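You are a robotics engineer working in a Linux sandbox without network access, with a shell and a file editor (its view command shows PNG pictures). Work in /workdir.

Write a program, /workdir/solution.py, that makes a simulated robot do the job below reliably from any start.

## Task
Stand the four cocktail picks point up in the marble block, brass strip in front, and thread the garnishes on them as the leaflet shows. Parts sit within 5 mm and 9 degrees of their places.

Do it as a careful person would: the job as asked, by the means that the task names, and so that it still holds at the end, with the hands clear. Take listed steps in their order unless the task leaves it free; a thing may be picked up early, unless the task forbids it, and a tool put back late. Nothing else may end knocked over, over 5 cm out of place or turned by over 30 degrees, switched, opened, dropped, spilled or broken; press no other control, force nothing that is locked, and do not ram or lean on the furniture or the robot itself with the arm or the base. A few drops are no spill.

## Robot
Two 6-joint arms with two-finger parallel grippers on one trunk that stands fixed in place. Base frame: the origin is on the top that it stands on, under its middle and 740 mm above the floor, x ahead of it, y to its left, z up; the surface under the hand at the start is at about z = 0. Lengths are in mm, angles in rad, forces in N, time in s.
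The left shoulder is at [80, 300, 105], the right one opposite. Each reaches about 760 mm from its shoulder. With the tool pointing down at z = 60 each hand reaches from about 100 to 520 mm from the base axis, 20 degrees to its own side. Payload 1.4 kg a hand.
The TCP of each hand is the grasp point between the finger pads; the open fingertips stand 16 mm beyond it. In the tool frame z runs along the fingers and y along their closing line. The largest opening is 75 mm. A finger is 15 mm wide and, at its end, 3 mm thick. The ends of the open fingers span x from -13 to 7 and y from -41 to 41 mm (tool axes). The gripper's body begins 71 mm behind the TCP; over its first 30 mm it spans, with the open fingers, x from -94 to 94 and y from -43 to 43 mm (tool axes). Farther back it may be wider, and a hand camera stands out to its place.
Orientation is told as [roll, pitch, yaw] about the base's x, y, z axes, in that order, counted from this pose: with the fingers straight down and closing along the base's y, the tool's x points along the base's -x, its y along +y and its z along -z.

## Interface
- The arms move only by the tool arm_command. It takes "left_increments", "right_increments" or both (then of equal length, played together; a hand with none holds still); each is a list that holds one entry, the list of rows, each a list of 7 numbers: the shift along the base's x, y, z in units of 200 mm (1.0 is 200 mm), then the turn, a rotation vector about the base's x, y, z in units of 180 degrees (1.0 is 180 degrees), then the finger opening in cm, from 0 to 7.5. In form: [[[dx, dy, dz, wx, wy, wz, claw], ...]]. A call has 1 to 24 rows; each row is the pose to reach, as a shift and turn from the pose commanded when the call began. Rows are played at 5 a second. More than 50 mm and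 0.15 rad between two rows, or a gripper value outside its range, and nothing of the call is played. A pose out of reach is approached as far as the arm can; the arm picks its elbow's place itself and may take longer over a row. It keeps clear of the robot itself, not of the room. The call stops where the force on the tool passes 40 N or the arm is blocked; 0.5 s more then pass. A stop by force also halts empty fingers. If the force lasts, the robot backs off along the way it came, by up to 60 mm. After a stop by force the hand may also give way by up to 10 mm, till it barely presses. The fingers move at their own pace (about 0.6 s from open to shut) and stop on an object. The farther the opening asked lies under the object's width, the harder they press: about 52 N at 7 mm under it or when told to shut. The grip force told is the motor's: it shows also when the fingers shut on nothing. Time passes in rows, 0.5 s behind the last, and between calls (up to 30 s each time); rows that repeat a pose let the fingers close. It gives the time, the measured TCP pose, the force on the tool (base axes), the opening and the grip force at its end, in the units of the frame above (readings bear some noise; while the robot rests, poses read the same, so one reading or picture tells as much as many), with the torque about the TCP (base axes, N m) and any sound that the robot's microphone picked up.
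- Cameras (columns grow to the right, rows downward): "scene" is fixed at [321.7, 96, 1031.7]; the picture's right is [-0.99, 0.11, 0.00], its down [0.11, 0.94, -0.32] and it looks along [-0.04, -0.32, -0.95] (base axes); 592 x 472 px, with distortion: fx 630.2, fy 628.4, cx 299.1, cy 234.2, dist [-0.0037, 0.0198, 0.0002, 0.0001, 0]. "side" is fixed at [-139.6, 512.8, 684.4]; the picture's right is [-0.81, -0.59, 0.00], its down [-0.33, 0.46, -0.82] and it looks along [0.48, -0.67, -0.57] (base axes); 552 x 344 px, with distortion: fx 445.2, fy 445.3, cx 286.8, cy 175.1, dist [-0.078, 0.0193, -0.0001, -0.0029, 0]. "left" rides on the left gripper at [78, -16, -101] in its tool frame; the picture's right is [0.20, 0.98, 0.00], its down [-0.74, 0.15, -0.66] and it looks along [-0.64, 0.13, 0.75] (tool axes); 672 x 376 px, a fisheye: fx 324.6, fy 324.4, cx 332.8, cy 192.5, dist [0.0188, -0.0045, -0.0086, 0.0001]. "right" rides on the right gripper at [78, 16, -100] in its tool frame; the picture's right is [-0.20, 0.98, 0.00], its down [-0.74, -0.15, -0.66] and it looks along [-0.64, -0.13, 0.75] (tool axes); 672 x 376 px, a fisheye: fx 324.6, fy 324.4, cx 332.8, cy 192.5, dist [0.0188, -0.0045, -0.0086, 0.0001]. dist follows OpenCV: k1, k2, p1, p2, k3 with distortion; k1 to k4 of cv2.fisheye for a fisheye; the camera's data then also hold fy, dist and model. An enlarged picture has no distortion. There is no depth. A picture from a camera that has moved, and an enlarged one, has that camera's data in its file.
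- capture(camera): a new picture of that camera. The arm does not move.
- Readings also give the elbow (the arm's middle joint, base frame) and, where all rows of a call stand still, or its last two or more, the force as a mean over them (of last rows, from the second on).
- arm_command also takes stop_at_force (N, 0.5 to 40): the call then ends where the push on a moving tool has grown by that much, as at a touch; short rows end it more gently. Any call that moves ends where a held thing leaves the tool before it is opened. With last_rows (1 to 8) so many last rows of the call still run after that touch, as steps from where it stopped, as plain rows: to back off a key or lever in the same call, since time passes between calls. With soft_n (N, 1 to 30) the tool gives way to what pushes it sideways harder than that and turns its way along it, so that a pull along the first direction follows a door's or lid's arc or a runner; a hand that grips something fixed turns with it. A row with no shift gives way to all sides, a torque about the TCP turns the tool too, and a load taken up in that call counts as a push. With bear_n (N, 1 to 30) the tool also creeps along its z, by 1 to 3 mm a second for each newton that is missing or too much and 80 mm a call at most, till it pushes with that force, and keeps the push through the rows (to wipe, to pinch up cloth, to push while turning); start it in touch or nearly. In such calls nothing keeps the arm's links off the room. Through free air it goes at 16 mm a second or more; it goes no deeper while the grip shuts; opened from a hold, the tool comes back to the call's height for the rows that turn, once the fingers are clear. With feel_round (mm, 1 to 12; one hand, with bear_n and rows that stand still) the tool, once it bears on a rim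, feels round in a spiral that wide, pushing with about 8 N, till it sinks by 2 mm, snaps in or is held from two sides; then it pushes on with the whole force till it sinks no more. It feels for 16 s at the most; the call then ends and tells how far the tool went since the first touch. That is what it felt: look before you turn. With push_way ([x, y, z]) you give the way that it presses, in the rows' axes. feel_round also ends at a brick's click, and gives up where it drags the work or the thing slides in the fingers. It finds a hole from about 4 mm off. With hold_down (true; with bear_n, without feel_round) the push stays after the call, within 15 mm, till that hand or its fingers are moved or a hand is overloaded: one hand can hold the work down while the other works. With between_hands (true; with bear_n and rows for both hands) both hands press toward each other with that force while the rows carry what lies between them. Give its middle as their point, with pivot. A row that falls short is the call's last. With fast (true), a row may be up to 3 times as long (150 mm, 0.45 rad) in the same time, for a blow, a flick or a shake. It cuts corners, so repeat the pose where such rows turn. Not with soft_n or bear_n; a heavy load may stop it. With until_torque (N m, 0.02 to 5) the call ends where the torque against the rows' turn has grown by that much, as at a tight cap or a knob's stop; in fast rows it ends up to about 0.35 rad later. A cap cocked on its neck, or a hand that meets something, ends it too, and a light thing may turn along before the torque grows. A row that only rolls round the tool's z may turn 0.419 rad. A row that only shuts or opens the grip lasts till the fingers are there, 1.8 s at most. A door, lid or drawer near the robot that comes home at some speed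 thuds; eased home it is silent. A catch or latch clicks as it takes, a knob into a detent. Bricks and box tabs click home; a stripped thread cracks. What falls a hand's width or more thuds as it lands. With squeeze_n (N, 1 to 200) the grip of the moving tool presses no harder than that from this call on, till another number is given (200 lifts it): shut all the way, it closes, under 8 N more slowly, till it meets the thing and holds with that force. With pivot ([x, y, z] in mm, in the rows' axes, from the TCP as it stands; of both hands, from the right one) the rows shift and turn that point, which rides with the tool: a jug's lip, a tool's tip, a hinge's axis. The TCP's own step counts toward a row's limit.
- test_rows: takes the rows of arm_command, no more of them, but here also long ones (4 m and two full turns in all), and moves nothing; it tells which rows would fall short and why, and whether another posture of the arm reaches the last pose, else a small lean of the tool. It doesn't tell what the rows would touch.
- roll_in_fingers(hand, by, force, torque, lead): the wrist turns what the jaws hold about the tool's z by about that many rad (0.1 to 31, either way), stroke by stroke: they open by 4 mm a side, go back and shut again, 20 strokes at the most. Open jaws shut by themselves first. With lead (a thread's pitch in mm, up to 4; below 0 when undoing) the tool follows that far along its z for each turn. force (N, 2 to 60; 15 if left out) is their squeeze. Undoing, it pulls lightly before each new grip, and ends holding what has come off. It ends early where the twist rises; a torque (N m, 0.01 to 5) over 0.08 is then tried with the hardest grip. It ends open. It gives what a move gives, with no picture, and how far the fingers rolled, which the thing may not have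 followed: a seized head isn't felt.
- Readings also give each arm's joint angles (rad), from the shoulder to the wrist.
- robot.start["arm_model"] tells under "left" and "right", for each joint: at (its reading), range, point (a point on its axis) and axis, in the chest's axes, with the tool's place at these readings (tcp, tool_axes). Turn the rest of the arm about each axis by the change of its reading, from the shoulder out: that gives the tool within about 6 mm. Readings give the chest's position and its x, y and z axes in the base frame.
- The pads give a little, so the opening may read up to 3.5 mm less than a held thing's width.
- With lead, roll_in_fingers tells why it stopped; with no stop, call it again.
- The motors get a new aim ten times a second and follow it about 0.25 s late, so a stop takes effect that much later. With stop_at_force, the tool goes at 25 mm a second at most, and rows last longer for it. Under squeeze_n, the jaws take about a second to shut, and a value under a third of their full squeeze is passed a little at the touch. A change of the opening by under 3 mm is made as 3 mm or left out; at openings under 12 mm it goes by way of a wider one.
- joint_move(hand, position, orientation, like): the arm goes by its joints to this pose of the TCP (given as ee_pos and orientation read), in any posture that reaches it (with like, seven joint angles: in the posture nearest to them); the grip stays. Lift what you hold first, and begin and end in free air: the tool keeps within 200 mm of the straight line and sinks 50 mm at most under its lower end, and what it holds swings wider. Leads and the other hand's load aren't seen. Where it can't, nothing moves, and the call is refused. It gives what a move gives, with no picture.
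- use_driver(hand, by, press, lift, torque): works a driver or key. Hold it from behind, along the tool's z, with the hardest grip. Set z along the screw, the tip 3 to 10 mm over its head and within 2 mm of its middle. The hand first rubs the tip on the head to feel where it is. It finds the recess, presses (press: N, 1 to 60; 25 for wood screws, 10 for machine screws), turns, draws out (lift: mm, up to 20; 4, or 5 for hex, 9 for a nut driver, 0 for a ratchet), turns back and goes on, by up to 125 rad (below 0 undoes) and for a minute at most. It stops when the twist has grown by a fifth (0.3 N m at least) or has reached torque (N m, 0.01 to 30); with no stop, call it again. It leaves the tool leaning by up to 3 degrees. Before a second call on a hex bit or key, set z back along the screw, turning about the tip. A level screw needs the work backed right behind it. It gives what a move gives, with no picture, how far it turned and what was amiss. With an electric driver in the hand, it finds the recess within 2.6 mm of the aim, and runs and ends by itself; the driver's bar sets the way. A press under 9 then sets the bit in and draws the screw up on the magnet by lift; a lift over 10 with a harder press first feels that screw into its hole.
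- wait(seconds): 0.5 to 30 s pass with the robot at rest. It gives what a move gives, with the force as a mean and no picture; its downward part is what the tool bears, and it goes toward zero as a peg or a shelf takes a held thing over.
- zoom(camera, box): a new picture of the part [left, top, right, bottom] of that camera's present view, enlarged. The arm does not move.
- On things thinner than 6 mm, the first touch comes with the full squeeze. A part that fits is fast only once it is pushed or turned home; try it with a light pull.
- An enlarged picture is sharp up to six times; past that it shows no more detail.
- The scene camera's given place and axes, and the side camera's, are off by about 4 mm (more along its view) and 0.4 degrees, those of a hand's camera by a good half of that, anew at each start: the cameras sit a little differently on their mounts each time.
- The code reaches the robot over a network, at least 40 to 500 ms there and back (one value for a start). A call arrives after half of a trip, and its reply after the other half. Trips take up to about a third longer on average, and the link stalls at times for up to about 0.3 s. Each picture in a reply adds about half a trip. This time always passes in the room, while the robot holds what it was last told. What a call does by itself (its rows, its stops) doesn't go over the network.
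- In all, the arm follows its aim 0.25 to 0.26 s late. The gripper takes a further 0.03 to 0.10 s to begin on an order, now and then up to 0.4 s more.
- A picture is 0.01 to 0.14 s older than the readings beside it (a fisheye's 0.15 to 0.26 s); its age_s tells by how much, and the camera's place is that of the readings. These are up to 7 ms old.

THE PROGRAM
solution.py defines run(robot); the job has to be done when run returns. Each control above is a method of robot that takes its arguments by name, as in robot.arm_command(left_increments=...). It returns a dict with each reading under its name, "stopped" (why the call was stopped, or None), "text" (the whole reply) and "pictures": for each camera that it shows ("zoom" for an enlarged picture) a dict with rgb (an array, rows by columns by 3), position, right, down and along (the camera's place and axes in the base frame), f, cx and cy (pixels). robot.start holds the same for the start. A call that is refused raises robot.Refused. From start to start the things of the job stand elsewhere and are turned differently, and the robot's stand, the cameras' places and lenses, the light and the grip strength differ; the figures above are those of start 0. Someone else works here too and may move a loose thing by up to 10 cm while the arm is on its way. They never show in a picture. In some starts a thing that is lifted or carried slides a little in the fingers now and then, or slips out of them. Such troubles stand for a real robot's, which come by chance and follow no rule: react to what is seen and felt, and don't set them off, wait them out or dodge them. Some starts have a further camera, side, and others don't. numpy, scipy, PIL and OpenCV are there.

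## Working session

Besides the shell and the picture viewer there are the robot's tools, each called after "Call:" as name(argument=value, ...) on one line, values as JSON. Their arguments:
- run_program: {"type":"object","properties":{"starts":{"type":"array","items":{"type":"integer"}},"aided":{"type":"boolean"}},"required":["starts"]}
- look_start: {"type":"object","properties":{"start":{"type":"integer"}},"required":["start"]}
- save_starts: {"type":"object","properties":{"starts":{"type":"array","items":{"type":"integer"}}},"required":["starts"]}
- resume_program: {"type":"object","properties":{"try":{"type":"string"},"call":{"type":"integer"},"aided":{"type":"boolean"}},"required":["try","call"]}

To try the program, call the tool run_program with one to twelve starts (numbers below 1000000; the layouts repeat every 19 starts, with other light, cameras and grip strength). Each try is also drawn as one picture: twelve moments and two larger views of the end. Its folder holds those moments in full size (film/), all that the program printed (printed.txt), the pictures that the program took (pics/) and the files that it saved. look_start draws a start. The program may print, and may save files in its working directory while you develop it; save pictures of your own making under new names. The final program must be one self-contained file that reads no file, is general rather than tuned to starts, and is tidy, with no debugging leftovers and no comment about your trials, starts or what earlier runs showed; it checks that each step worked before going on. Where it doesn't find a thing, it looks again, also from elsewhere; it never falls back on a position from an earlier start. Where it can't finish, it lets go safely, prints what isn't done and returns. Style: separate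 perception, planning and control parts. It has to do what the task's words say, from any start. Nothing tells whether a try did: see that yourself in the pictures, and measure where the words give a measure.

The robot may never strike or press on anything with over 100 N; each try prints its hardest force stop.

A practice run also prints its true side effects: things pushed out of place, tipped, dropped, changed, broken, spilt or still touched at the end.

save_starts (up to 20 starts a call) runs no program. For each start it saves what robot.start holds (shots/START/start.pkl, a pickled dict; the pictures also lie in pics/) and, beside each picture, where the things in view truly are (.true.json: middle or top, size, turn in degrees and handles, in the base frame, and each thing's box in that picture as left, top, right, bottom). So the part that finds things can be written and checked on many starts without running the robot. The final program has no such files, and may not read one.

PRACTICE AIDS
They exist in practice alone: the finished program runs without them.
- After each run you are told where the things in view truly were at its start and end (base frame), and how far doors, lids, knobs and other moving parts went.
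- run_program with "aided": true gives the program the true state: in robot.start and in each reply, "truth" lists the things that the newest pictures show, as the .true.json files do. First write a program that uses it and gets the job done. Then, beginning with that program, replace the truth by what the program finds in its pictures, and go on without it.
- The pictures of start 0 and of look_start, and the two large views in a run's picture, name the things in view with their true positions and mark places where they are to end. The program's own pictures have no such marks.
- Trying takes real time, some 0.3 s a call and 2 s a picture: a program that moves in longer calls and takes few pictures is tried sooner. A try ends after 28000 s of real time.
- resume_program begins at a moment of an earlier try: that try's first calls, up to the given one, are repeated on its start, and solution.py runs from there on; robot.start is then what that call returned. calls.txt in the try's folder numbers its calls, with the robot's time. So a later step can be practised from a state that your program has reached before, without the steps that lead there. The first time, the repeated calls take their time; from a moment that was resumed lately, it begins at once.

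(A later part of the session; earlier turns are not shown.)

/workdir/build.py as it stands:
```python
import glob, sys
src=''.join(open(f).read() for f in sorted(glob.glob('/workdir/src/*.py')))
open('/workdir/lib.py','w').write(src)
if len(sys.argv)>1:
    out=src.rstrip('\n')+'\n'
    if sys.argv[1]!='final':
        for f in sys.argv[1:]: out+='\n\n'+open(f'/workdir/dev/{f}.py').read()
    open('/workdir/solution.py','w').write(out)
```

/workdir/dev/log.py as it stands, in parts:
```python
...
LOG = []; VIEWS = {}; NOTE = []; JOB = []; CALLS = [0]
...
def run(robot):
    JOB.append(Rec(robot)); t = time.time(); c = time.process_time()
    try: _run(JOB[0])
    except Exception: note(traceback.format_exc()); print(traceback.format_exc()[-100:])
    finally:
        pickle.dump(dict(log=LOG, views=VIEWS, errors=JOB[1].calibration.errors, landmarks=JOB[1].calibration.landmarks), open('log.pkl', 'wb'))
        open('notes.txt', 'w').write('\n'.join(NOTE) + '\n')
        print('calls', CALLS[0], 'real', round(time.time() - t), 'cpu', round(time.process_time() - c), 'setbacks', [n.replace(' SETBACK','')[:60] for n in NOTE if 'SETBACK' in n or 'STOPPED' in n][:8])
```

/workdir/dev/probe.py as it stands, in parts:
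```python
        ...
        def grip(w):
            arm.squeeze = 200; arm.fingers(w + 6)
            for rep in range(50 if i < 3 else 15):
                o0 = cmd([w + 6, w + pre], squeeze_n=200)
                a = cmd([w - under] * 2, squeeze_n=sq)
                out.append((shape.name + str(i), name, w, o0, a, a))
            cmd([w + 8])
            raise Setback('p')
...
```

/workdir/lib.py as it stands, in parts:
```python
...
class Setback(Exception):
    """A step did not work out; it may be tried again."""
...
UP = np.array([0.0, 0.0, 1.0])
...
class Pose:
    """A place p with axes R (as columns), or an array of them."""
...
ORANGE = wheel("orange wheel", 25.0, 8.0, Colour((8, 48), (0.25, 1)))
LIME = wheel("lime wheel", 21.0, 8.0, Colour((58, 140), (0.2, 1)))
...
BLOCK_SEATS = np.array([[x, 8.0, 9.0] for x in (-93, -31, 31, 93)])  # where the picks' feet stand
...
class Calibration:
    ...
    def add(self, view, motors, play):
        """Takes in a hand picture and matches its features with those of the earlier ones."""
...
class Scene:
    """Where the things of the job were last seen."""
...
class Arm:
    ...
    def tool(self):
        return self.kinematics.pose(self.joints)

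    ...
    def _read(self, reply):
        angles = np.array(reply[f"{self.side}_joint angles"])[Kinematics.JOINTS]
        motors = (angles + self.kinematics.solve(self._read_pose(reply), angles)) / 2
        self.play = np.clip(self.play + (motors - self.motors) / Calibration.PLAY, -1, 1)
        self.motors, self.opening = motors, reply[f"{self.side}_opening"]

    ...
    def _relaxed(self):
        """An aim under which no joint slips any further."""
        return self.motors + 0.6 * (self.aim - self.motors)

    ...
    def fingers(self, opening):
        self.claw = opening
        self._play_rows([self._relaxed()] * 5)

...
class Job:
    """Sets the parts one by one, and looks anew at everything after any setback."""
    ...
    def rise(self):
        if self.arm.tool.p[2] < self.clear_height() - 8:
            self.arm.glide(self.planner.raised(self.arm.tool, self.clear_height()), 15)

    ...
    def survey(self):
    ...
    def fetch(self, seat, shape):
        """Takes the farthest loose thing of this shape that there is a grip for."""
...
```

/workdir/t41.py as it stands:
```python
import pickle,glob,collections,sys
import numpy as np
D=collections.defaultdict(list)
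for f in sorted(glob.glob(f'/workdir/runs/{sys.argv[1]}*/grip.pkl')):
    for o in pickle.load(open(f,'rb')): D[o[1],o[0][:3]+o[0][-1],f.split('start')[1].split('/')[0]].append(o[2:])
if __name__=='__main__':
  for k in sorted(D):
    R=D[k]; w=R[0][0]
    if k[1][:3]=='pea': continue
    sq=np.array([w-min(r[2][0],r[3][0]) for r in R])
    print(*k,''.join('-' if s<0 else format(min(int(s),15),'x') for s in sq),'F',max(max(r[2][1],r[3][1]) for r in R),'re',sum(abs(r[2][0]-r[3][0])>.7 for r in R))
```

```bash
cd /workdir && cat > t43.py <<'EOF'
from t41 import *
for k in sorted(D):
    R=D[k]; w=R[0][0]
    sq=np.array([w-r[2][0] for r in R]); F=np.array([r[2][1] for r in R])
    h=lambda a:''.join('-' if s<0 else format(min(int(s+.5),15),'x') for s in a)
    print(*k,f'pre {np.median([r[1][0]-w for r in R]):.1f}',h(sq[:40]),'F',h(F[:40]))
EOF
python3 t43.py 022
```

```text
P200 che3 1007 pre 1.2 223223222222222 F 328127000000000
P200 che3 1020 pre 1.7 222222222222222 F 488848488584738
P200 lim1 101 pre 0.6 2232332222222222222222222222223322222222 F 3353661000000000000000000000000000000000
P200 oli4 1003 pre 1.6 212333332332232 F 434998994998499
P200 ora0 1003 pre 0.7 4242234223323424242334234225234234242423 F 5352245224424525242345245228245245252524
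P200 ora2 606 pre 0.9 2333333333333333333333333333333233333333 F 2345444444444544443355545544543354444455
P200 pea5 101 pre 1.1 111111111111111 F 767666666666666
P200 pin6 606 pre 1.0 111111111111111 F 88cdcebdbcccccc
P200b che3 1003 pre 2.0 111111111111111 F 110000000000000
P200b lim1 606 pre 1.4 2331111111112222222222222222222221111111 F 2440000000000000000000000000000000000000
P200b oli4 101 pre 1.8 311111111111111 F 812110000000000
P200b ora0 101 pre 1.2 2232232222222222222222222222222222222222 F 1243242200000000000000000000000000000000
P200b ora2 1007 pre 1.5 2222222222222222222212211111111111111111 F 0000000000000000000000100000000000000000
P200b ora2 1020 pre 1.4 2222221111111111222222222222222222221222 F 0000000000000000210000000000000011110210
P200b pea5 606 pre 2.0 222221212222212 F cfbfc3b4fbbfc3b
P200b pin6 1007 pre 1.6 422222221111111 F f00000000000000
P200b pin6 1020 pre 1.5 110101001111010 F 667576665666766
P6 che3 606 pre 1.1 223222232222223 F 356434374232447
P6 lim1 1003 pre 1.2 3333333334333343332332222323322323333232 F 2222132225213241000000000000000000000000
P6 oli4 1007 pre 1.3 222222222122212 F 359445555245534
P6 oli4 1020 pre 1.1 322232222232222 F 945583553384555
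P6 ora0 1007 pre 0.7 2432332334325233232332323323453343323432 F 3833343347327334332342333433783473534533
P6 ora0 1020 pre 0.7 3234252333333233222223332223233222332434 F 2335272000000000000000000000000000000000
P6 ora2 101 pre 1.2 3323333333433333333233323332333333233234 F 1112111221411122112100000000000000000000
P6 pea5 1003 pre 1.6 222223212222121 F 241114101000000
P6 pin6 101 pre 1.3 122233233323323 F a10010000000000
S0.8 che3 101 pre 1.2 544434444355455 F f556265541b4255
S0.8 lim1 1007 pre 0.9 2332332332233333335433343343343343434343 F 3443342343223232234411131141131131414131
S0.8 lim1 1020 pre 0.9 2323122233232323222223222322255546565565 F 3433132344243424323233322432243336142233
S0.8 oli4 606 pre 1.1 433333444433344 F 425225c555211c6
S0.8 ora0 606 pre 0.8 2322323323323233232332323322223233323332 F 2422323434423244342342434332223143334341
S0.8 ora2 1003 pre 0.7 3fffffffffffffffffffffffffffffffffffffff F 2fff9f909390beffaef0ff01fc7fff0fffff7f8f
S0.8 pea5 1007 pre 0.8 222222222222222 F 255555656552424
S0.8 pea5 1020 pre 1.2 111111111111111 F 666666666666676
S0.8 pin6 1003 pre 0.8 111121111111111 F 566746656766666
```

```bash
cd /workdir && cat > t44.py <<'EOF'
from t41 import *
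for k in sorted(D):
    if eval(sys.argv[2]):
        R=D[k][:int(sys.argv[3])]; w=R[0][0]
        if len(sys.argv)>4: R=sorted(R,key=lambda r:r[1][0])
        print(*k,' '.join(f'{r[1][0]-w:.1f}>{w-r[2][0]:.1f}/{r[2][1]}' for r in R))
EOF
python3 t44.py 021 "k[0][:2]=='s1' and (k[1][:3]=='che' or k[1:]==('oli5','1008'))" 18 s; python3 t44.py 022 "k[0]=='S0.8' and k[1][:3] in('che','oli') or k==('S0.8','ora2','1003')" 5;  python3 t44.py 022 "k in (('S0.8','lim1','1007'),('P200','ora0','1003'),('P200','che3','1020'))" 22
```

```text
s1move che3 1007 6.7>1.9/0.7 8.0>1.9/0.6 8.0>1.9/0.7 8.0>1.9/0.7 8.0>1.9/0.9 8.0>3.2/5.4 8.0>3.2/4.8 8.2>2.9/5.2 9.0>2.9/4.9 9.0>3.2/5.0 9.0>3.2/5.2 9.3>2.9/4.8 10.8>1.9/0.9 10.8>1.9/1.0 10.8>3.2/5.4 10.8>1.9/0.9 11.1>3.2/5.4 11.1>3.2/5.2
s1move che3 1020 7.3>2.0/5.0 7.3>1.2/2.8 7.6>2.0/4.9 8.0>1.6/3.3 8.4>1.2/1.8 8.4>1.2/1.9 8.7>0.9/2.2 8.7>1.2/2.0 9.1>1.6/3.5 9.1>2.0/5.1 9.1>0.9/0.9 9.5>1.6/4.0 9.9>1.2/3.3 10.2>2.0/4.8 10.2>2.0/5.3 10.2>2.0/5.6 10.2>2.0/5.2 11.0>1.6/3.3
s1move che3 1023 6.7>2.2/5.1 6.7>2.2/4.2 7.1>1.9/4.2 8.0>1.6/2.1 8.3>1.3/1.3 8.7>0.9/0.9 8.7>0.9/1.0 8.7>2.9/5.8 9.0>0.9/0.5 9.0>2.2/4.5 9.0>0.9/0.8 9.0>0.9/1.0 9.3>1.9/3.7 9.9>1.9/4.3 9.9>1.6/2.7 9.9>2.2/4.4 9.9>2.2/3.9 10.9>1.6/2.1
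s1move oli5 1008 7.6>1.5/5.5 7.6>1.5/5.4 8.0>1.1/3.2 8.7>0.8/3.1 8.7>0.8/3.0 8.7>0.8/2.5 8.7>0.8/1.9 8.7>0.8/2.5 9.0>0.8/1.6 9.0>1.5/5.8 9.0>1.5/5.4 9.4>0.4/1.3 9.7>1.5/6.0 9.7>1.5/5.1 9.7>1.5/5.5 10.4>1.5/5.4 10.4>1.5/5.8 11.1>1.1/4.5
s1pure che3 1003 6.7>2.4/5.1 7.2>1.6/1.6 7.2>2.2/4.1 7.5>1.9/2.9 7.7>1.1/1.3 8.0>1.6/2.7 8.0>1.6/2.8 8.8>2.4/4.9 8.8>1.1/0.4 8.8>1.1/0.4 9.0>2.2/3.9 9.5>2.4/5.5 9.8>2.4/5.2 10.3>1.4/1.3 10.3>1.4/1.6 10.6>1.9/3.3 10.6>1.1/0.7 10.6>1.4/1.2
S0.8 che3 101 1.2>4.5/17.0 1.2>4.0/5.3 1.0>4.0/5.4 1.0>4.0/5.8 1.0>2.7/1.6
S0.8 oli4 606 1.0>3.7/4.2 0.8>2.7/2.3 1.1>3.4/5.0 1.6>2.7/1.9 1.1>2.6/1.6
S0.8 ora2 1003 0.7>2.9/1.9 1.0>50.0/45.0 0.7>50.0/19.3 0.7>50.0/19.4 1.2>50.0/8.5
P200 che3 1020 1.7>1.6/3.9 1.4>2.3/8.4 1.4>2.3/7.9 1.7>2.3/7.9 1.7>1.6/4.1 1.4>2.3/7.6 1.7>1.6/4.3 1.4>2.3/8.2 1.7>2.3/7.9 1.7>1.6/4.7 1.4>2.3/8.1 1.7>1.6/3.9 1.4>2.3/6.7 1.7>1.6/3.1 1.4>2.3/7.9
P200 ora0 1003 0.7>3.7/4.6 0.4>2.2/2.8 0.7>3.5/4.9 0.4>2.2/1.8 0.4>2.2/2.4 1.0>3.2/3.5 0.7>3.7/4.7 0.4>2.2/2.3 0.4>2.2/1.8 1.0>3.2/3.7 1.0>3.2/4.3 0.7>1.9/2.0 1.0>3.2/4.1 0.7>3.7/4.9 0.4>2.2/1.9 0.7>3.5/5.1 0.4>2.2/2.2 1.0>3.5/4.1 0.7>1.9/1.7 1.0>3.2/3.2 1.0>3.2/4.3 1.0>3.5/4.8
S0.8 lim1 1007 1.4>2.2/2.8 0.9>2.5/3.8 0.4>2.7/4.1 1.4>2.2/2.8 0.9>2.5/3.2 0.4>2.7/3.9 1.4>2.2/2.4 0.9>2.5/3.2 0.4>2.7/4.1 1.2>2.2/2.5 0.9>1.7/2.0 1.2>2.5/1.5 0.4>3.0/2.9 0.9>2.5/1.5 0.4>3.0/2.8 0.9>2.7/2.3 1.2>2.5/1.6 0.4>3.0/2.8 0.9>5.3/4.1 0.9>4.3/3.8 0.9>3.0/1.2 0.9>3.0/0.5
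```

```bash
cd /workdir && cat > t45.py <<'EOF'
import pickle,glob,collections
import numpy as np
B=collections.defaultdict(list)
for d in sorted(glob.glob('runs/021*')):
    L=pickle.load(open(d+'/log.pkl','rb'))['log']
    ask={r['clock']:k['right_increments'][0][-1][6]*10 for n,k,r in L if n=='arm_command'}
    dead=set()
    for name,st,w,o0,a,b in pickle.load(open(d+'/grip.pkl','rb')):
        if st[:2]!='s1' or w<30 or name in dead: continue
        sq=w-min(a[0],b[0])
        B[np.floor((ask[o0[2]]-w)*2)/2].append((sq,b[1],o0[0]-ask[o0[2]]))
        if sq>4.9: dead.add(name)
for k in sorted(B):
    v=np.array(B[k]); print(k,len(v),'sq',np.percentile(v[:,0],[10,50,90]).round(1),'F',np.percentile(v[:,1],[0,10,50,90]).round(1),'pre',np.percentile(v[:,2],[0,50,100]).round(1),np.sort(v[:,0][v[:,0]>3.8]).round(1))
EOF
python3 t45.py; sed -n '370,373p' runs/020_start1020/calls.txt;  sed -n '245,247p;325,327p' runs/020_start1008/calls.txt; grep -A9 "TAKE orange" runs/022_start1003/notes.txt | cut -c1-130 | tail -10; grep -A22 "TAKE orange" runs/020_start1006/notes.txt | cut -c1-130
```

```text
7.0 31 sq [1.4 2.2 3.5] F [0.7 0.9 2.1 3.5] pre [-0.6 -0.1  0.6] [4.2]
7.5 36 sq [1.1 1.9 3.6] F [0.7 1.  1.8 3.4] pre [-0.5 -0.   0.6] [3.9 4.2 7.6]
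8.0 33 sq [1.  1.7 3.5] F [0.3 0.8 1.7 3.9] pre [-0.7 -0.1  0.4] [5.4 7.8]
8.5 25 sq [0.9 2.4 3.4] F [0.6 0.9 1.9 4.4] pre [-0.6  0.   0.5] [4.2 6.2]
9.0 28 sq [1.1 2.4 2.9] F [0.4 1.1 2.7 3.6] pre [-0.6 -0.1  0.5] [4.9]
9.5 29 sq [1.6 2.2 3. ] F [0.6 1.  2.2 3.7] pre [-0.6 -0.1  0.5] [5.9]
10.0 32 sq [1.4 2.2 3.8] F [0.6 0.9 2.  3.9] pre [-0.6  0.1  0.5] [4.2 4.2 5.7]
10.5 32 sq [1.1 2.2 4.2] F [0.9 1.  2.  4.7] pre [-0.5 -0.   0.5] [4.  4.2 4.5 5.6 7.1]
11.0 10 sq [1.4 1.8 2.2] F [1.3 1.4 1.5 1.8] pre [-0.5 -0.1  0.6] []
370 524.0 s arm_command
371 526.2 s arm_command
372 527.7 s arm_command
373 530.2 s arm_command
245 358.8 s arm_command
246 360.5 s arm_command
247 362.5 s arm_command
325 465.1 s arm_command
326 466.9 s arm_command
327 468.5 s arm_command
262 == TAKE orange wheel [ 322.3 -346.8    3.1] tilt 29 heading -37
263  glide 1 True [ 210.  -237.2  148.9] err [-2.7 -2.1  8.9] F [-0.1, -1.6, -2.2] op 49.7
264  travel 1 None [ 321.1 -345.8   49.7] err [-3.9 -2.1  9.1] F [-0.1, 1.7, 1.7] op 60.6
265   fit measure orange wheel 0.88 [ 322.9 -346.7    2.7] d [ 0.4  0.5 -0.4] lean [0.1 0.1]
266  glide 1 True [ 321.7 -345.7    8.3] err [-4.5 -3.5  8.9] F [-0.2, -1.2, 1.5] op 60.6
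267   fit measure orange wheel 0.88 [ 323.1 -346.4    3. ] d [0.  0.3 0.2] lean [0.3 0.2]
277  settle 10 False [ 321.9 -345.5    4.6] err [ 0.2 -0.1  1.2] F [1.5, 0.7, 1.6] op 60.6
278  fingers (np.float64(56.0),) {} -> 55.6 0.1
379 == TAKE cherry [ 334.8 -214.4    2.3] tilt 29 heading 15
380  glide 1 True [ 321.2 -346.3  149.1] err [-2.5 -1.6  7.8] F [-2.0, 0.9, -3.5] op 55.4
290 == TAKE orange wheel [305.  -33.8   8.9] tilt 29 heading 30
291  glide 1 True [ 428.3 -238.4  148.9] err [-0.8 -0.4 -3.1] F [-2.6, -1.5, -2.6] op 31.8
292  travel 1 None [303.7 -34.5  55.5] err [ 0.4  0.3 -1.5] F [-0.2, 0.9, 1.5] op 60.8
293   fit measure orange wheel 0.89 [305.5 -34.1   8.7] d [ 0.3 -0.5 -0.2] lean [ 0.1 -0.1]
294  glide 1 True [304.2 -34.8  14.3] err [-0.7  0.6 -0.7] F [-0.6, -0.3, 0.8] op 60.8
295   fit measure orange wheel 0.88 [305.6 -34.4   9.1] d [-0.1 -0.4  0.4] lean [ 0.1 -0.2]
298  settle 3 True [304.3 -35.2  10.7] err [-0.5  0.  -0.3] F [-0.9, -0.8, 1.1] op 60.8
299  fingers (0,) {} -> 48.2 2.0
300  glide 1 True [305.2 -33.8  37.1] err [-0.7 -0.2 -2.5] F [0.5, 0.7, -1.4] op 48.2
300 == PUT orange wheel heading -17
301  glide 1 True [304.7 -34.4 147.4] err [-0.1 -0.1 -1.3] F [-1.9, -1.9, -1.8] op 48.2
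302  travel 1 None [459.4 -54.5 158.4] err [-1.1 -0.3 -0.6] F [-4.4, -3.0, -3.3] op 48.2
304   fit orient marble block 0.61 [ 437.6 -146.5    1.5] d [-0.  -0.1  0. ] lean [ 0.2 -0. ]
304   fit triangu orange wheel 0.66 [463.1 -54.2 155.2] d [ 4.5  1.6 -2.6] lean [ 0.4 -0.1]
304   fit measure orange wheel 0.57 [463.8 -55.2 155.2] d [ 0.9 -0.7 -0.1] lean [-0.1 -0.2]
304   fit triangu pick 0.59 [461.  -55.3  10. ] d [ 0.4  0.7 -0.6] lean [0.4 1.1]
304   fit measure pick 0.73 [460.6 -55.    8. ] d [-0.4  0.2 -2. ] lean [ 4.1 -1.2]
305  glide 1 True [468.1 -59.7 133.7] err [ 1.  -0.6 -6.1] F [4.4, 3.8, 2.0] op 48.2
307  settle 2 True [468.1 -59.7 125.7] err [-0.3  0.4  1.5] F [0.4, -0.3, -0.9] op 48.2
309   fit orient marble block 0.62 [ 439.5 -144.3    0.2] d [ 1.2  2.5 -1.3] lean [ 0.2 -0.2]
309   fit triangu orange wheel 0.14 [466.9 -59.  126.6] d [-1.  -0.1 -0.7] lean [5.6 0.1]
309   fit measure orange wheel 0.14 [467.2 -59.  125.8] d [-0.7 -0.  -1.5] lean [4.  0.1]
309 SETBACK the orange wheel is not seen where it should be
```

```bash
cd /workdir && cat > dev/probe.py <<'EOF'
def run(robot):
    job = Job(robot); job.post_lookout = lambda: None
    job.survey()
    arm = job.arm; out = []
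    S = [('N200', 0.7, 200), ('N4', 3.7, 200), ('N1', 0.7, 1)]
    def cmd(claws, dy=0, **k):
        d = dy * arm.tool.R[:, 1] / 200
        r = robot.arm_command(right_increments=[[[*d, 0, 0, 0, max(c, 0) / 10] for c in claws]], **k); arm._read(r)
        return r['right_opening'], r['right_grasp_force'], r['clock']
    for i, shape in enumerate((ORANGE, LIME, ORANGE)):
        def grip(w):
            arm.squeeze = 200; arm.fingers(w + 10); base = None
            for rep in range(90):
                name, pre, sq = S[rep % 3]
                o0 = cmd([w + pre], squeeze_n=sq)
                a = cmd([0] * 5, squeeze_n=1)
                out.append((shape.name + str(i), name, w, o0, a, a))
                cmd([w + 11], squeeze_n=200)
                if w - a[0] - a[1] / 1.4 > 2.9: break
            arm.aim = arm._relaxed() if not any(l[2].get('stopped') for l in LOG[-270:]) else arm.motors
            raise Setback('p')
        arm.grip = grip
        try: job.fetch(1, shape)
        except Setback: NOTE.pop()
    pickle.dump(out, open('grip.pkl', 'wb'))
    job.rise()
Scene.goal = lambda self, seat: self.block.pose @ Pose(BLOCK_SEATS[seat] + 44 * UP)
EOF
sed -i "s/            arm.aim = arm._relaxed() if not any/            arm.aim = arm.aim if not any/" dev/probe.py
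sed -i "s/if 'SETBACK' in n or 'STOPPED' in n\]\[:8\]/if 'SETBACK' in n or 'STOPPED' in n][:5]/" dev/log.py
python3 build.py probe log
```

```text
(no output)
```

Call:
run_program(starts=[1008,1020,1003,1023,101], aided=true)

```text
start 1008: the program ran to its end; ended at 555 s after 383 calls; force stops 0; side effects: none; picture: runs/023_start1008/film.png
truly, at the start (base frame, mm): marble pick block middle [403.0, -61.0, 17.0], turned -83.0 degrees; steel cocktail pick middle [243.0, -268.0, 64.0], turned -101.0 degrees; red cherry middle [213.0, -118.0, 14.0], turned -86.0 degrees; orange wheel middle [273.0, -162.0, 8.0], turned -86.0 degrees; red cherry middle [205.0, -9.0, 14.0], turned -86.0 degrees; steel cocktail pick middle [287.0, -276.0, 64.0], turned -101.0 degrees; candied ginger middle [209.0, -176.0, 11.0], turned -86.0 degrees; lime wheel middle [151.0, -68.0, 8.0], turned -86.0 degrees; red cherry middle [159.0, -179.0, 14.0], turned -86.0 degrees; steel cocktail pick middle [331.0, -285.0, 64.0], turned -101.0 degrees; green olive middle [143.0, 44.0, 16.0], turned -86.0 degrees; pearl onion middle [214.0, -63.0, 13.0], turned -86.0 degrees; green olive middle [273.0, -89.0, 16.0], turned -86.0 degrees; steel cocktail pick middle [375.0, -293.0, 64.0], turned -101.0 degrees; pineapple cube middle [193.0, 48.0, 13.0], turned -86.0 degrees; orange wheel middle [258.0, 43.0, 8.0], turned -86.0 degrees
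truly, at the end (base frame, mm): marble pick block middle [403.0, -61.0, 17.0], turned -83.0 degrees; steel cocktail pick middle [243.0, -268.0, 64.0], turned -101.0 degrees; red cherry middle [212.0, -117.0, 14.0], turned -86.0 degrees; orange wheel middle [271.0, -159.0, 8.0], turned -86.0 degrees; red cherry middle [205.0, -7.0, 14.0], turned -86.0 degrees; steel cocktail pick middle [287.0, -276.0, 64.0], turned -101.0 degrees; candied ginger middle [208.0, -175.0, 11.0], turned -86.0 degrees; lime wheel middle [157.0, -69.0, 8.0], turned -74.0 degrees; red cherry middle [159.0, -178.0, 14.0], turned -86.0 degrees; steel cocktail pick middle [331.0, -285.0, 64.0], turned -101.0 degrees; green olive middle [143.0, 45.0, 16.0], turned -86.0 degrees; pearl onion middle [214.0, -62.0, 13.0], turned -86.0 degrees; green olive middle [273.0, -88.0, 16.0], turned -86.0 degrees; steel cocktail pick middle [375.0, -293.0, 64.0], turned -101.0 degrees; pineapple cube middle [193.0, 49.0, 13.0], turned -86.0 degrees; orange wheel middle [257.0, 44.0, 8.0], turned -83.0 degrees
calls 383 real 780 cpu 38 setbacks []

start 1020: the program ran to its end; ended at 615 s after 418 calls; force stops 0; side effects: gp lime11 broken; picture: runs/023_start1020/film.png
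truly, at the start (base frame, mm): marble pick block middle [384.0, -96.0, 17.0], turned -92.0 degrees; steel cocktail pick middle [272.0, -316.0, 64.0], turned -102.0 degrees; red cherry middle [201.0, -127.0, 14.0], turned -95.0 degrees; orange wheel middle [253.0, -179.0, 8.0], turned -95.0 degrees; red cherry middle [210.0, -17.0, 14.0], turned -95.0 degrees; steel cocktail pick middle [316.0, -325.0, 64.0], turned -102.0 degrees; candied ginger middle [188.0, -183.0, 11.0], turned -95.0 degrees; lime wheel middle [148.0, -67.0, 8.0], turned -95.0 degrees; red cherry middle [138.0, -178.0, 14.0], turned -95.0 degrees; steel cocktail pick middle [360.0, -335.0, 64.0], turned -102.0 degrees; green olive middle [158.0, 45.0, 16.0], turned -95.0 degrees; pearl onion middle [211.0, -72.0, 13.0], turned -95.0 degrees; green olive middle [265.0, -107.0, 16.0], turned -95.0 degrees; steel cocktail pick middle [404.0, -344.0, 64.0], turned -102.0 degrees; pineapple cube middle [207.0, 40.0, 13.0], turned -95.0 degrees; orange wheel middle [271.0, 26.0, 8.0], turned -95.0 degrees
truly, at the end (base frame, mm): marble pick block middle [384.0, -96.0, 17.0], turned -92.0 degrees; steel cocktail pick middle [272.0, -316.0, 64.0], turned -102.0 degrees; red cherry middle [201.0, -127.0, 14.0], turned -95.0 degrees; orange wheel middle [256.0, -176.0, 8.0], turned -97.0 degrees; red cherry middle [210.0, -17.0, 14.0], turned -95.0 degrees; steel cocktail pick middle [316.0, -325.0, 64.0], turned -102.0 degrees; candied ginger middle [188.0, -183.0, 11.0], turned -95.0 degrees; lime wheel middle [148.0, -67.0, 8.0], turned -95.0 degrees; red cherry middle [138.0, -178.0, 14.0], turned -95.0 degrees; steel cocktail pick middle [360.0, -335.0, 64.0], turned -102.0 degrees; green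 olive middle [158.0, 45.0, 16.0], turned -95.0 degrees; pearl onion middle [211.0, -72.0, 13.0], turned -95.0 degrees; green olive middle [265.0, -107.0, 16.0], turned -95.0 degrees; steel cocktail pick middle [404.0, -344.0, 64.0], turned -102.0 degrees; pineapple cube middle [207.0, 40.0, 13.0], turned -95.0 degrees; orange wheel middle [274.0, 31.0, 8.0], turned -105.0 degrees
calls 418 real 889 cpu 38 setbacks []

start 1003: the program ran to its end; ended at 363 s after 224 calls; force stops 0; side effects: gp orange01 broken; gp lime11 broken; gp orange31 broken; picture: runs/023_start1003/film.png
truly, at the start (base frame, mm): marble pick block middle [468.0, -241.0, 17.0], turned -90.0 degrees; steel cocktail pick middle [339.0, -509.0, 64.0], turned -76.0 degrees; red cherry middle [269.0, -296.0, 14.0], turned -93.0 degrees; orange wheel middle [323.0, -347.0, 8.0], turned -93.0 degrees; red cherry middle [275.0, -186.0, 14.0], turned -93.0 degrees; steel cocktail pick middle [383.0, -498.0, 64.0], turned -76.0 degrees; candied ginger middle [258.0, -353.0, 11.0], turned -93.0 degrees; lime wheel middle [214.0, -238.0, 8.0], turned -93.0 degrees; red cherry middle [208.0, -350.0, 14.0], turned -93.0 degrees; steel cocktail pick middle [426.0, -487.0, 64.0], turned -76.0 degrees; green olive middle [221.0, -126.0, 16.0], turned -93.0 degrees; pearl onion middle [277.0, -242.0, 13.0], turned -93.0 degrees; green olive middle [333.0, -275.0, 16.0], turned -93.0 degrees; steel cocktail pick middle [470.0, -475.0, 64.0], turned -76.0 degrees; pineapple cube middle [271.0, -129.0, 13.0], turned -93.0 degrees; orange wheel middle [335.0, -142.0, 8.0], turned -93.0 degrees
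truly, at the end (base frame, mm): marble pick block middle [468.0, -241.0, 17.0], turned -90.0 degrees; steel cocktail pick middle [339.0, -509.0, 64.0], turned -76.0 degrees; red cherry middle [269.0, -296.0, 14.0], turned -93.0 degrees; orange wheel middle [328.0, -348.0, 8.0], turned -97.0 degrees; red cherry middle [275.0, -186.0, 14.0], turned -93.0 degrees; steel cocktail pick middle [383.0, -498.0, 64.0], turned -76.0 degrees; candied ginger middle [258.0, -353.0, 11.0], turned -93.0 degrees; lime wheel middle [215.0, -238.0, 8.0], turned -92.0 degrees; red cherry middle [208.0, -350.0, 14.0], turned -93.0 degrees; steel cocktail pick middle [426.0, -487.0, 64.0], turned -76.0 degrees; green olive middle [221.0, -126.0, 16.0], turned -93.0 degrees; pearl onion middle [277.0, -241.0, 13.0], turned -93.0 degrees; green olive middle [333.0, -275.0, 16.0], turned -93.0 degrees; steel cocktail pick middle [470.0, -475.0, 64.0], turned -76.0 degrees; pineapple cube middle [271.0, -129.0, 13.0], turned -93.0 degrees; orange wheel middle [335.0, -142.0, 8.0], turned -92.0 degrees
calls 224 real 569 cpu 40 setbacks []

start 1023: the program ran to its end; ended at 794 s after 504 calls; force stops 0; side effects: gp lime11 broken; picture: runs/023_start1023/film.png
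truly, at the start (base frame, mm): marble pick block middle [460.0, -154.0, 17.0], turned -86.0 degrees; steel cocktail pick middle [253.0, -338.0, 64.0], turned -93.0 degrees; red cherry middle [242.0, -185.0, 14.0], turned -91.0 degrees; orange wheel middle [298.0, -233.0, 8.0], turned -91.0 degrees; red cherry middle [244.0, -75.0, 14.0], turned -91.0 degrees; steel cocktail pick middle [298.0, -340.0, 64.0], turned -93.0 degrees; candied ginger middle [233.0, -242.0, 11.0], turned -91.0 degrees; lime wheel middle [185.0, -129.0, 8.0], turned -91.0 degrees; red cherry middle [183.0, -241.0, 14.0], turned -91.0 degrees; steel cocktail pick middle [343.0, -342.0, 64.0], turned -93.0 degrees; green olive middle [186.0, -17.0, 16.0], turned -91.0 degrees; pearl onion middle [248.0, -130.0, 13.0], turned -91.0 degrees; green olive middle [304.0, -160.0, 16.0], turned -91.0 degrees; steel cocktail pick middle [388.0, -344.0, 64.0], turned -93.0 degrees; pineapple cube middle [236.0, -18.0, 13.0], turned -91.0 degrees; orange wheel middle [301.0, -27.0, 8.0], turned -91.0 degrees
truly, at the end (base frame, mm): marble pick block middle [460.0, -154.0, 17.0], turned -86.0 degrees; steel cocktail pick middle [253.0, -338.0, 64.0], turned -93.0 degrees; red cherry middle [242.0, -185.0, 14.0], turned -91.0 degrees; orange wheel middle [298.0, -233.0, 8.0], turned -90.0 degrees; red cherry middle [244.0, -75.0, 14.0], turned -91.0 degrees; steel cocktail pick middle [298.0, -340.0, 64.0], turned -93.0 degrees; candied ginger middle [233.0, -242.0, 11.0], turned -91.0 degrees; lime wheel middle [185.0, -132.0, 8.0], turned -91.0 degrees; red cherry middle [183.0, -241.0, 14.0], turned -91.0 degrees; steel cocktail pick middle [343.0, -342.0, 64.0], turned -93.0 degrees; green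 olive middle [186.0, -17.0, 16.0], turned -91.0 degrees; pearl onion middle [248.0, -130.0, 13.0], turned -91.0 degrees; green olive middle [305.0, -161.0, 16.0], turned -91.0 degrees; steel cocktail pick middle [388.0, -344.0, 64.0], turned -93.0 degrees; pineapple cube middle [236.0, -18.0, 13.0], turned -91.0 degrees; orange wheel middle [305.0, -25.0, 8.0], turned -97.0 degrees
calls 504 real 1157 cpu 40 setbacks []

start 101: the program ran to its end; ended at 331 s after 218 calls; force stops 0; side effects: gp orange01 broken; gp lime11 broken; gp orange31 broken; picture: runs/023_start101/film.png
truly, at the start (base frame, mm): marble pick block middle [406.0, -72.0, 17.0], turned -97.0 degrees; steel cocktail pick middle [238.0, -346.0, 64.0], turned -87.0 degrees; red cherry middle [231.0, -126.0, 14.0], turned -93.0 degrees; orange wheel middle [285.0, -177.0, 8.0], turned -93.0 degrees; red cherry middle [238.0, -16.0, 14.0], turned -93.0 degrees; steel cocktail pick middle [283.0, -344.0, 64.0], turned -87.0 degrees; candied ginger middle [220.0, -182.0, 11.0], turned -93.0 degrees; lime wheel middle [177.0, -67.0, 8.0], turned -93.0 degrees; red cherry middle [170.0, -179.0, 14.0], turned -93.0 degrees; steel cocktail pick middle [328.0, -341.0, 64.0], turned -87.0 degrees; green olive middle [183.0, 45.0, 16.0], turned -93.0 degrees; pearl onion middle [240.0, -71.0, 13.0], turned -93.0 degrees; green olive middle [295.0, -104.0, 16.0], turned -93.0 degrees; steel cocktail pick middle [373.0, -339.0, 64.0], turned -87.0 degrees; pineapple cube middle [233.0, 42.0, 13.0], turned -93.0 degrees; orange wheel middle [298.0, 29.0, 8.0], turned -93.0 degrees
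truly, at the end (base frame, mm): marble pick block middle [406.0, -72.0, 17.0], turned -97.0 degrees; steel cocktail pick middle [238.0, -346.0, 64.0], turned -87.0 degrees; red cherry middle [231.0, -126.0, 14.0], turned -93.0 degrees; orange wheel middle [285.0, -176.0, 8.0], turned -94.0 degrees; red cherry middle [238.0, -16.0, 14.0], turned -93.0 degrees; steel cocktail pick middle [283.0, -344.0, 64.0], turned -87.0 degrees; candied ginger middle [220.0, -182.0, 11.0], turned -93.0 degrees; lime wheel middle [177.0, -68.0, 8.0], turned -93.0 degrees; red cherry middle [170.0, -179.0, 14.0], turned -93.0 degrees; steel cocktail pick middle [328.0, -341.0, 64.0], turned -87.0 degrees; green olive middle [183.0, 45.0, 16.0], turned -93.0 degrees; pearl onion middle [240.0, -71.0, 13.0], turned -93.0 degrees; green olive middle [295.0, -104.0, 16.0], turned -93.0 degrees; steel cocktail pick middle [373.0, -339.0, 64.0], turned -87.0 degrees; pineapple cube middle [233.0, 42.0, 13.0], turned -93.0 degrees; orange wheel middle [300.0, 33.0, 8.0], turned -98.0 degrees
calls 218 real 513 cpu 39 setbacks []
```

```bash
cd /workdir && ls && wc -l src/* && cat build.py ed.py
```

```text
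ba.py
bias.py
build.py
dev
dips.py
dv.py
e1.py
e2.py
e3.py
e4.py
ed.py
fits.py
geo.py
grips.py
kin.py
lib.py
mont.py
pb.py
pics
probe_base.py
runs
shots
show.py
solution.py
src
src_014
src_019
start0
t1.py
t10.py
t11.py
t12.py
t13.py
t14.py
t15.py
t16.py
t17.py
t18.py
t19.py
t2.py
t20.py
t21.py
t22.py
t23.py
t24.py
t25.py
t26.py
t27.py
t28.py
t29.py
t3.py
t30.py
t31.py
t32.py
t33.py
t34.py
t35.py
t36.py
t37.py
t38.py
t39.py
t4.py
t40.py
t41.py
t42.py
t43.py
t44.py
t45.py
t5.py
t6.py
t7.py
t8.py
t9.py
v
  210 src/a_base.py
  134 src/b_things.py
  226 src/c_camera.py
  285 src/d_find.py
   39 src/e_eye.py
  151 src/f_plan.py
  152 src/g_arm.py
  175 src/h_job.py
 1372 total
import glob, sys
src=''.join(open(f).read() for f in sorted(glob.glob('/workdir/src/*.py')))
open('/workdir/lib.py','w').write(src)
if len(sys.argv)>1:
    out=src.rstrip('\n')+'\n'
    if sys.argv[1]!='final':
        for f in sys.argv[1:]: out+='\n\n'+open(f'/workdir/dev/{f}.py').read()
    open('/workdir/solution.py','w').write(out)
def sub(f,a,b,n=1):
    f='/workdir/'+f; s=open(f).read(); assert s.count(a)>=1,(f,a); open(f,'w').write(s.replace(a,b) if n==0 else s.replace(a,b,n))
def between(f,a,z,b):
    f='/workdir/'+f; s=open(f).read(); i=s.index(a); j=s.index(z,i+1) if z else len(s); open(f,'w').write(s[:i]+b+s[j:])
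```

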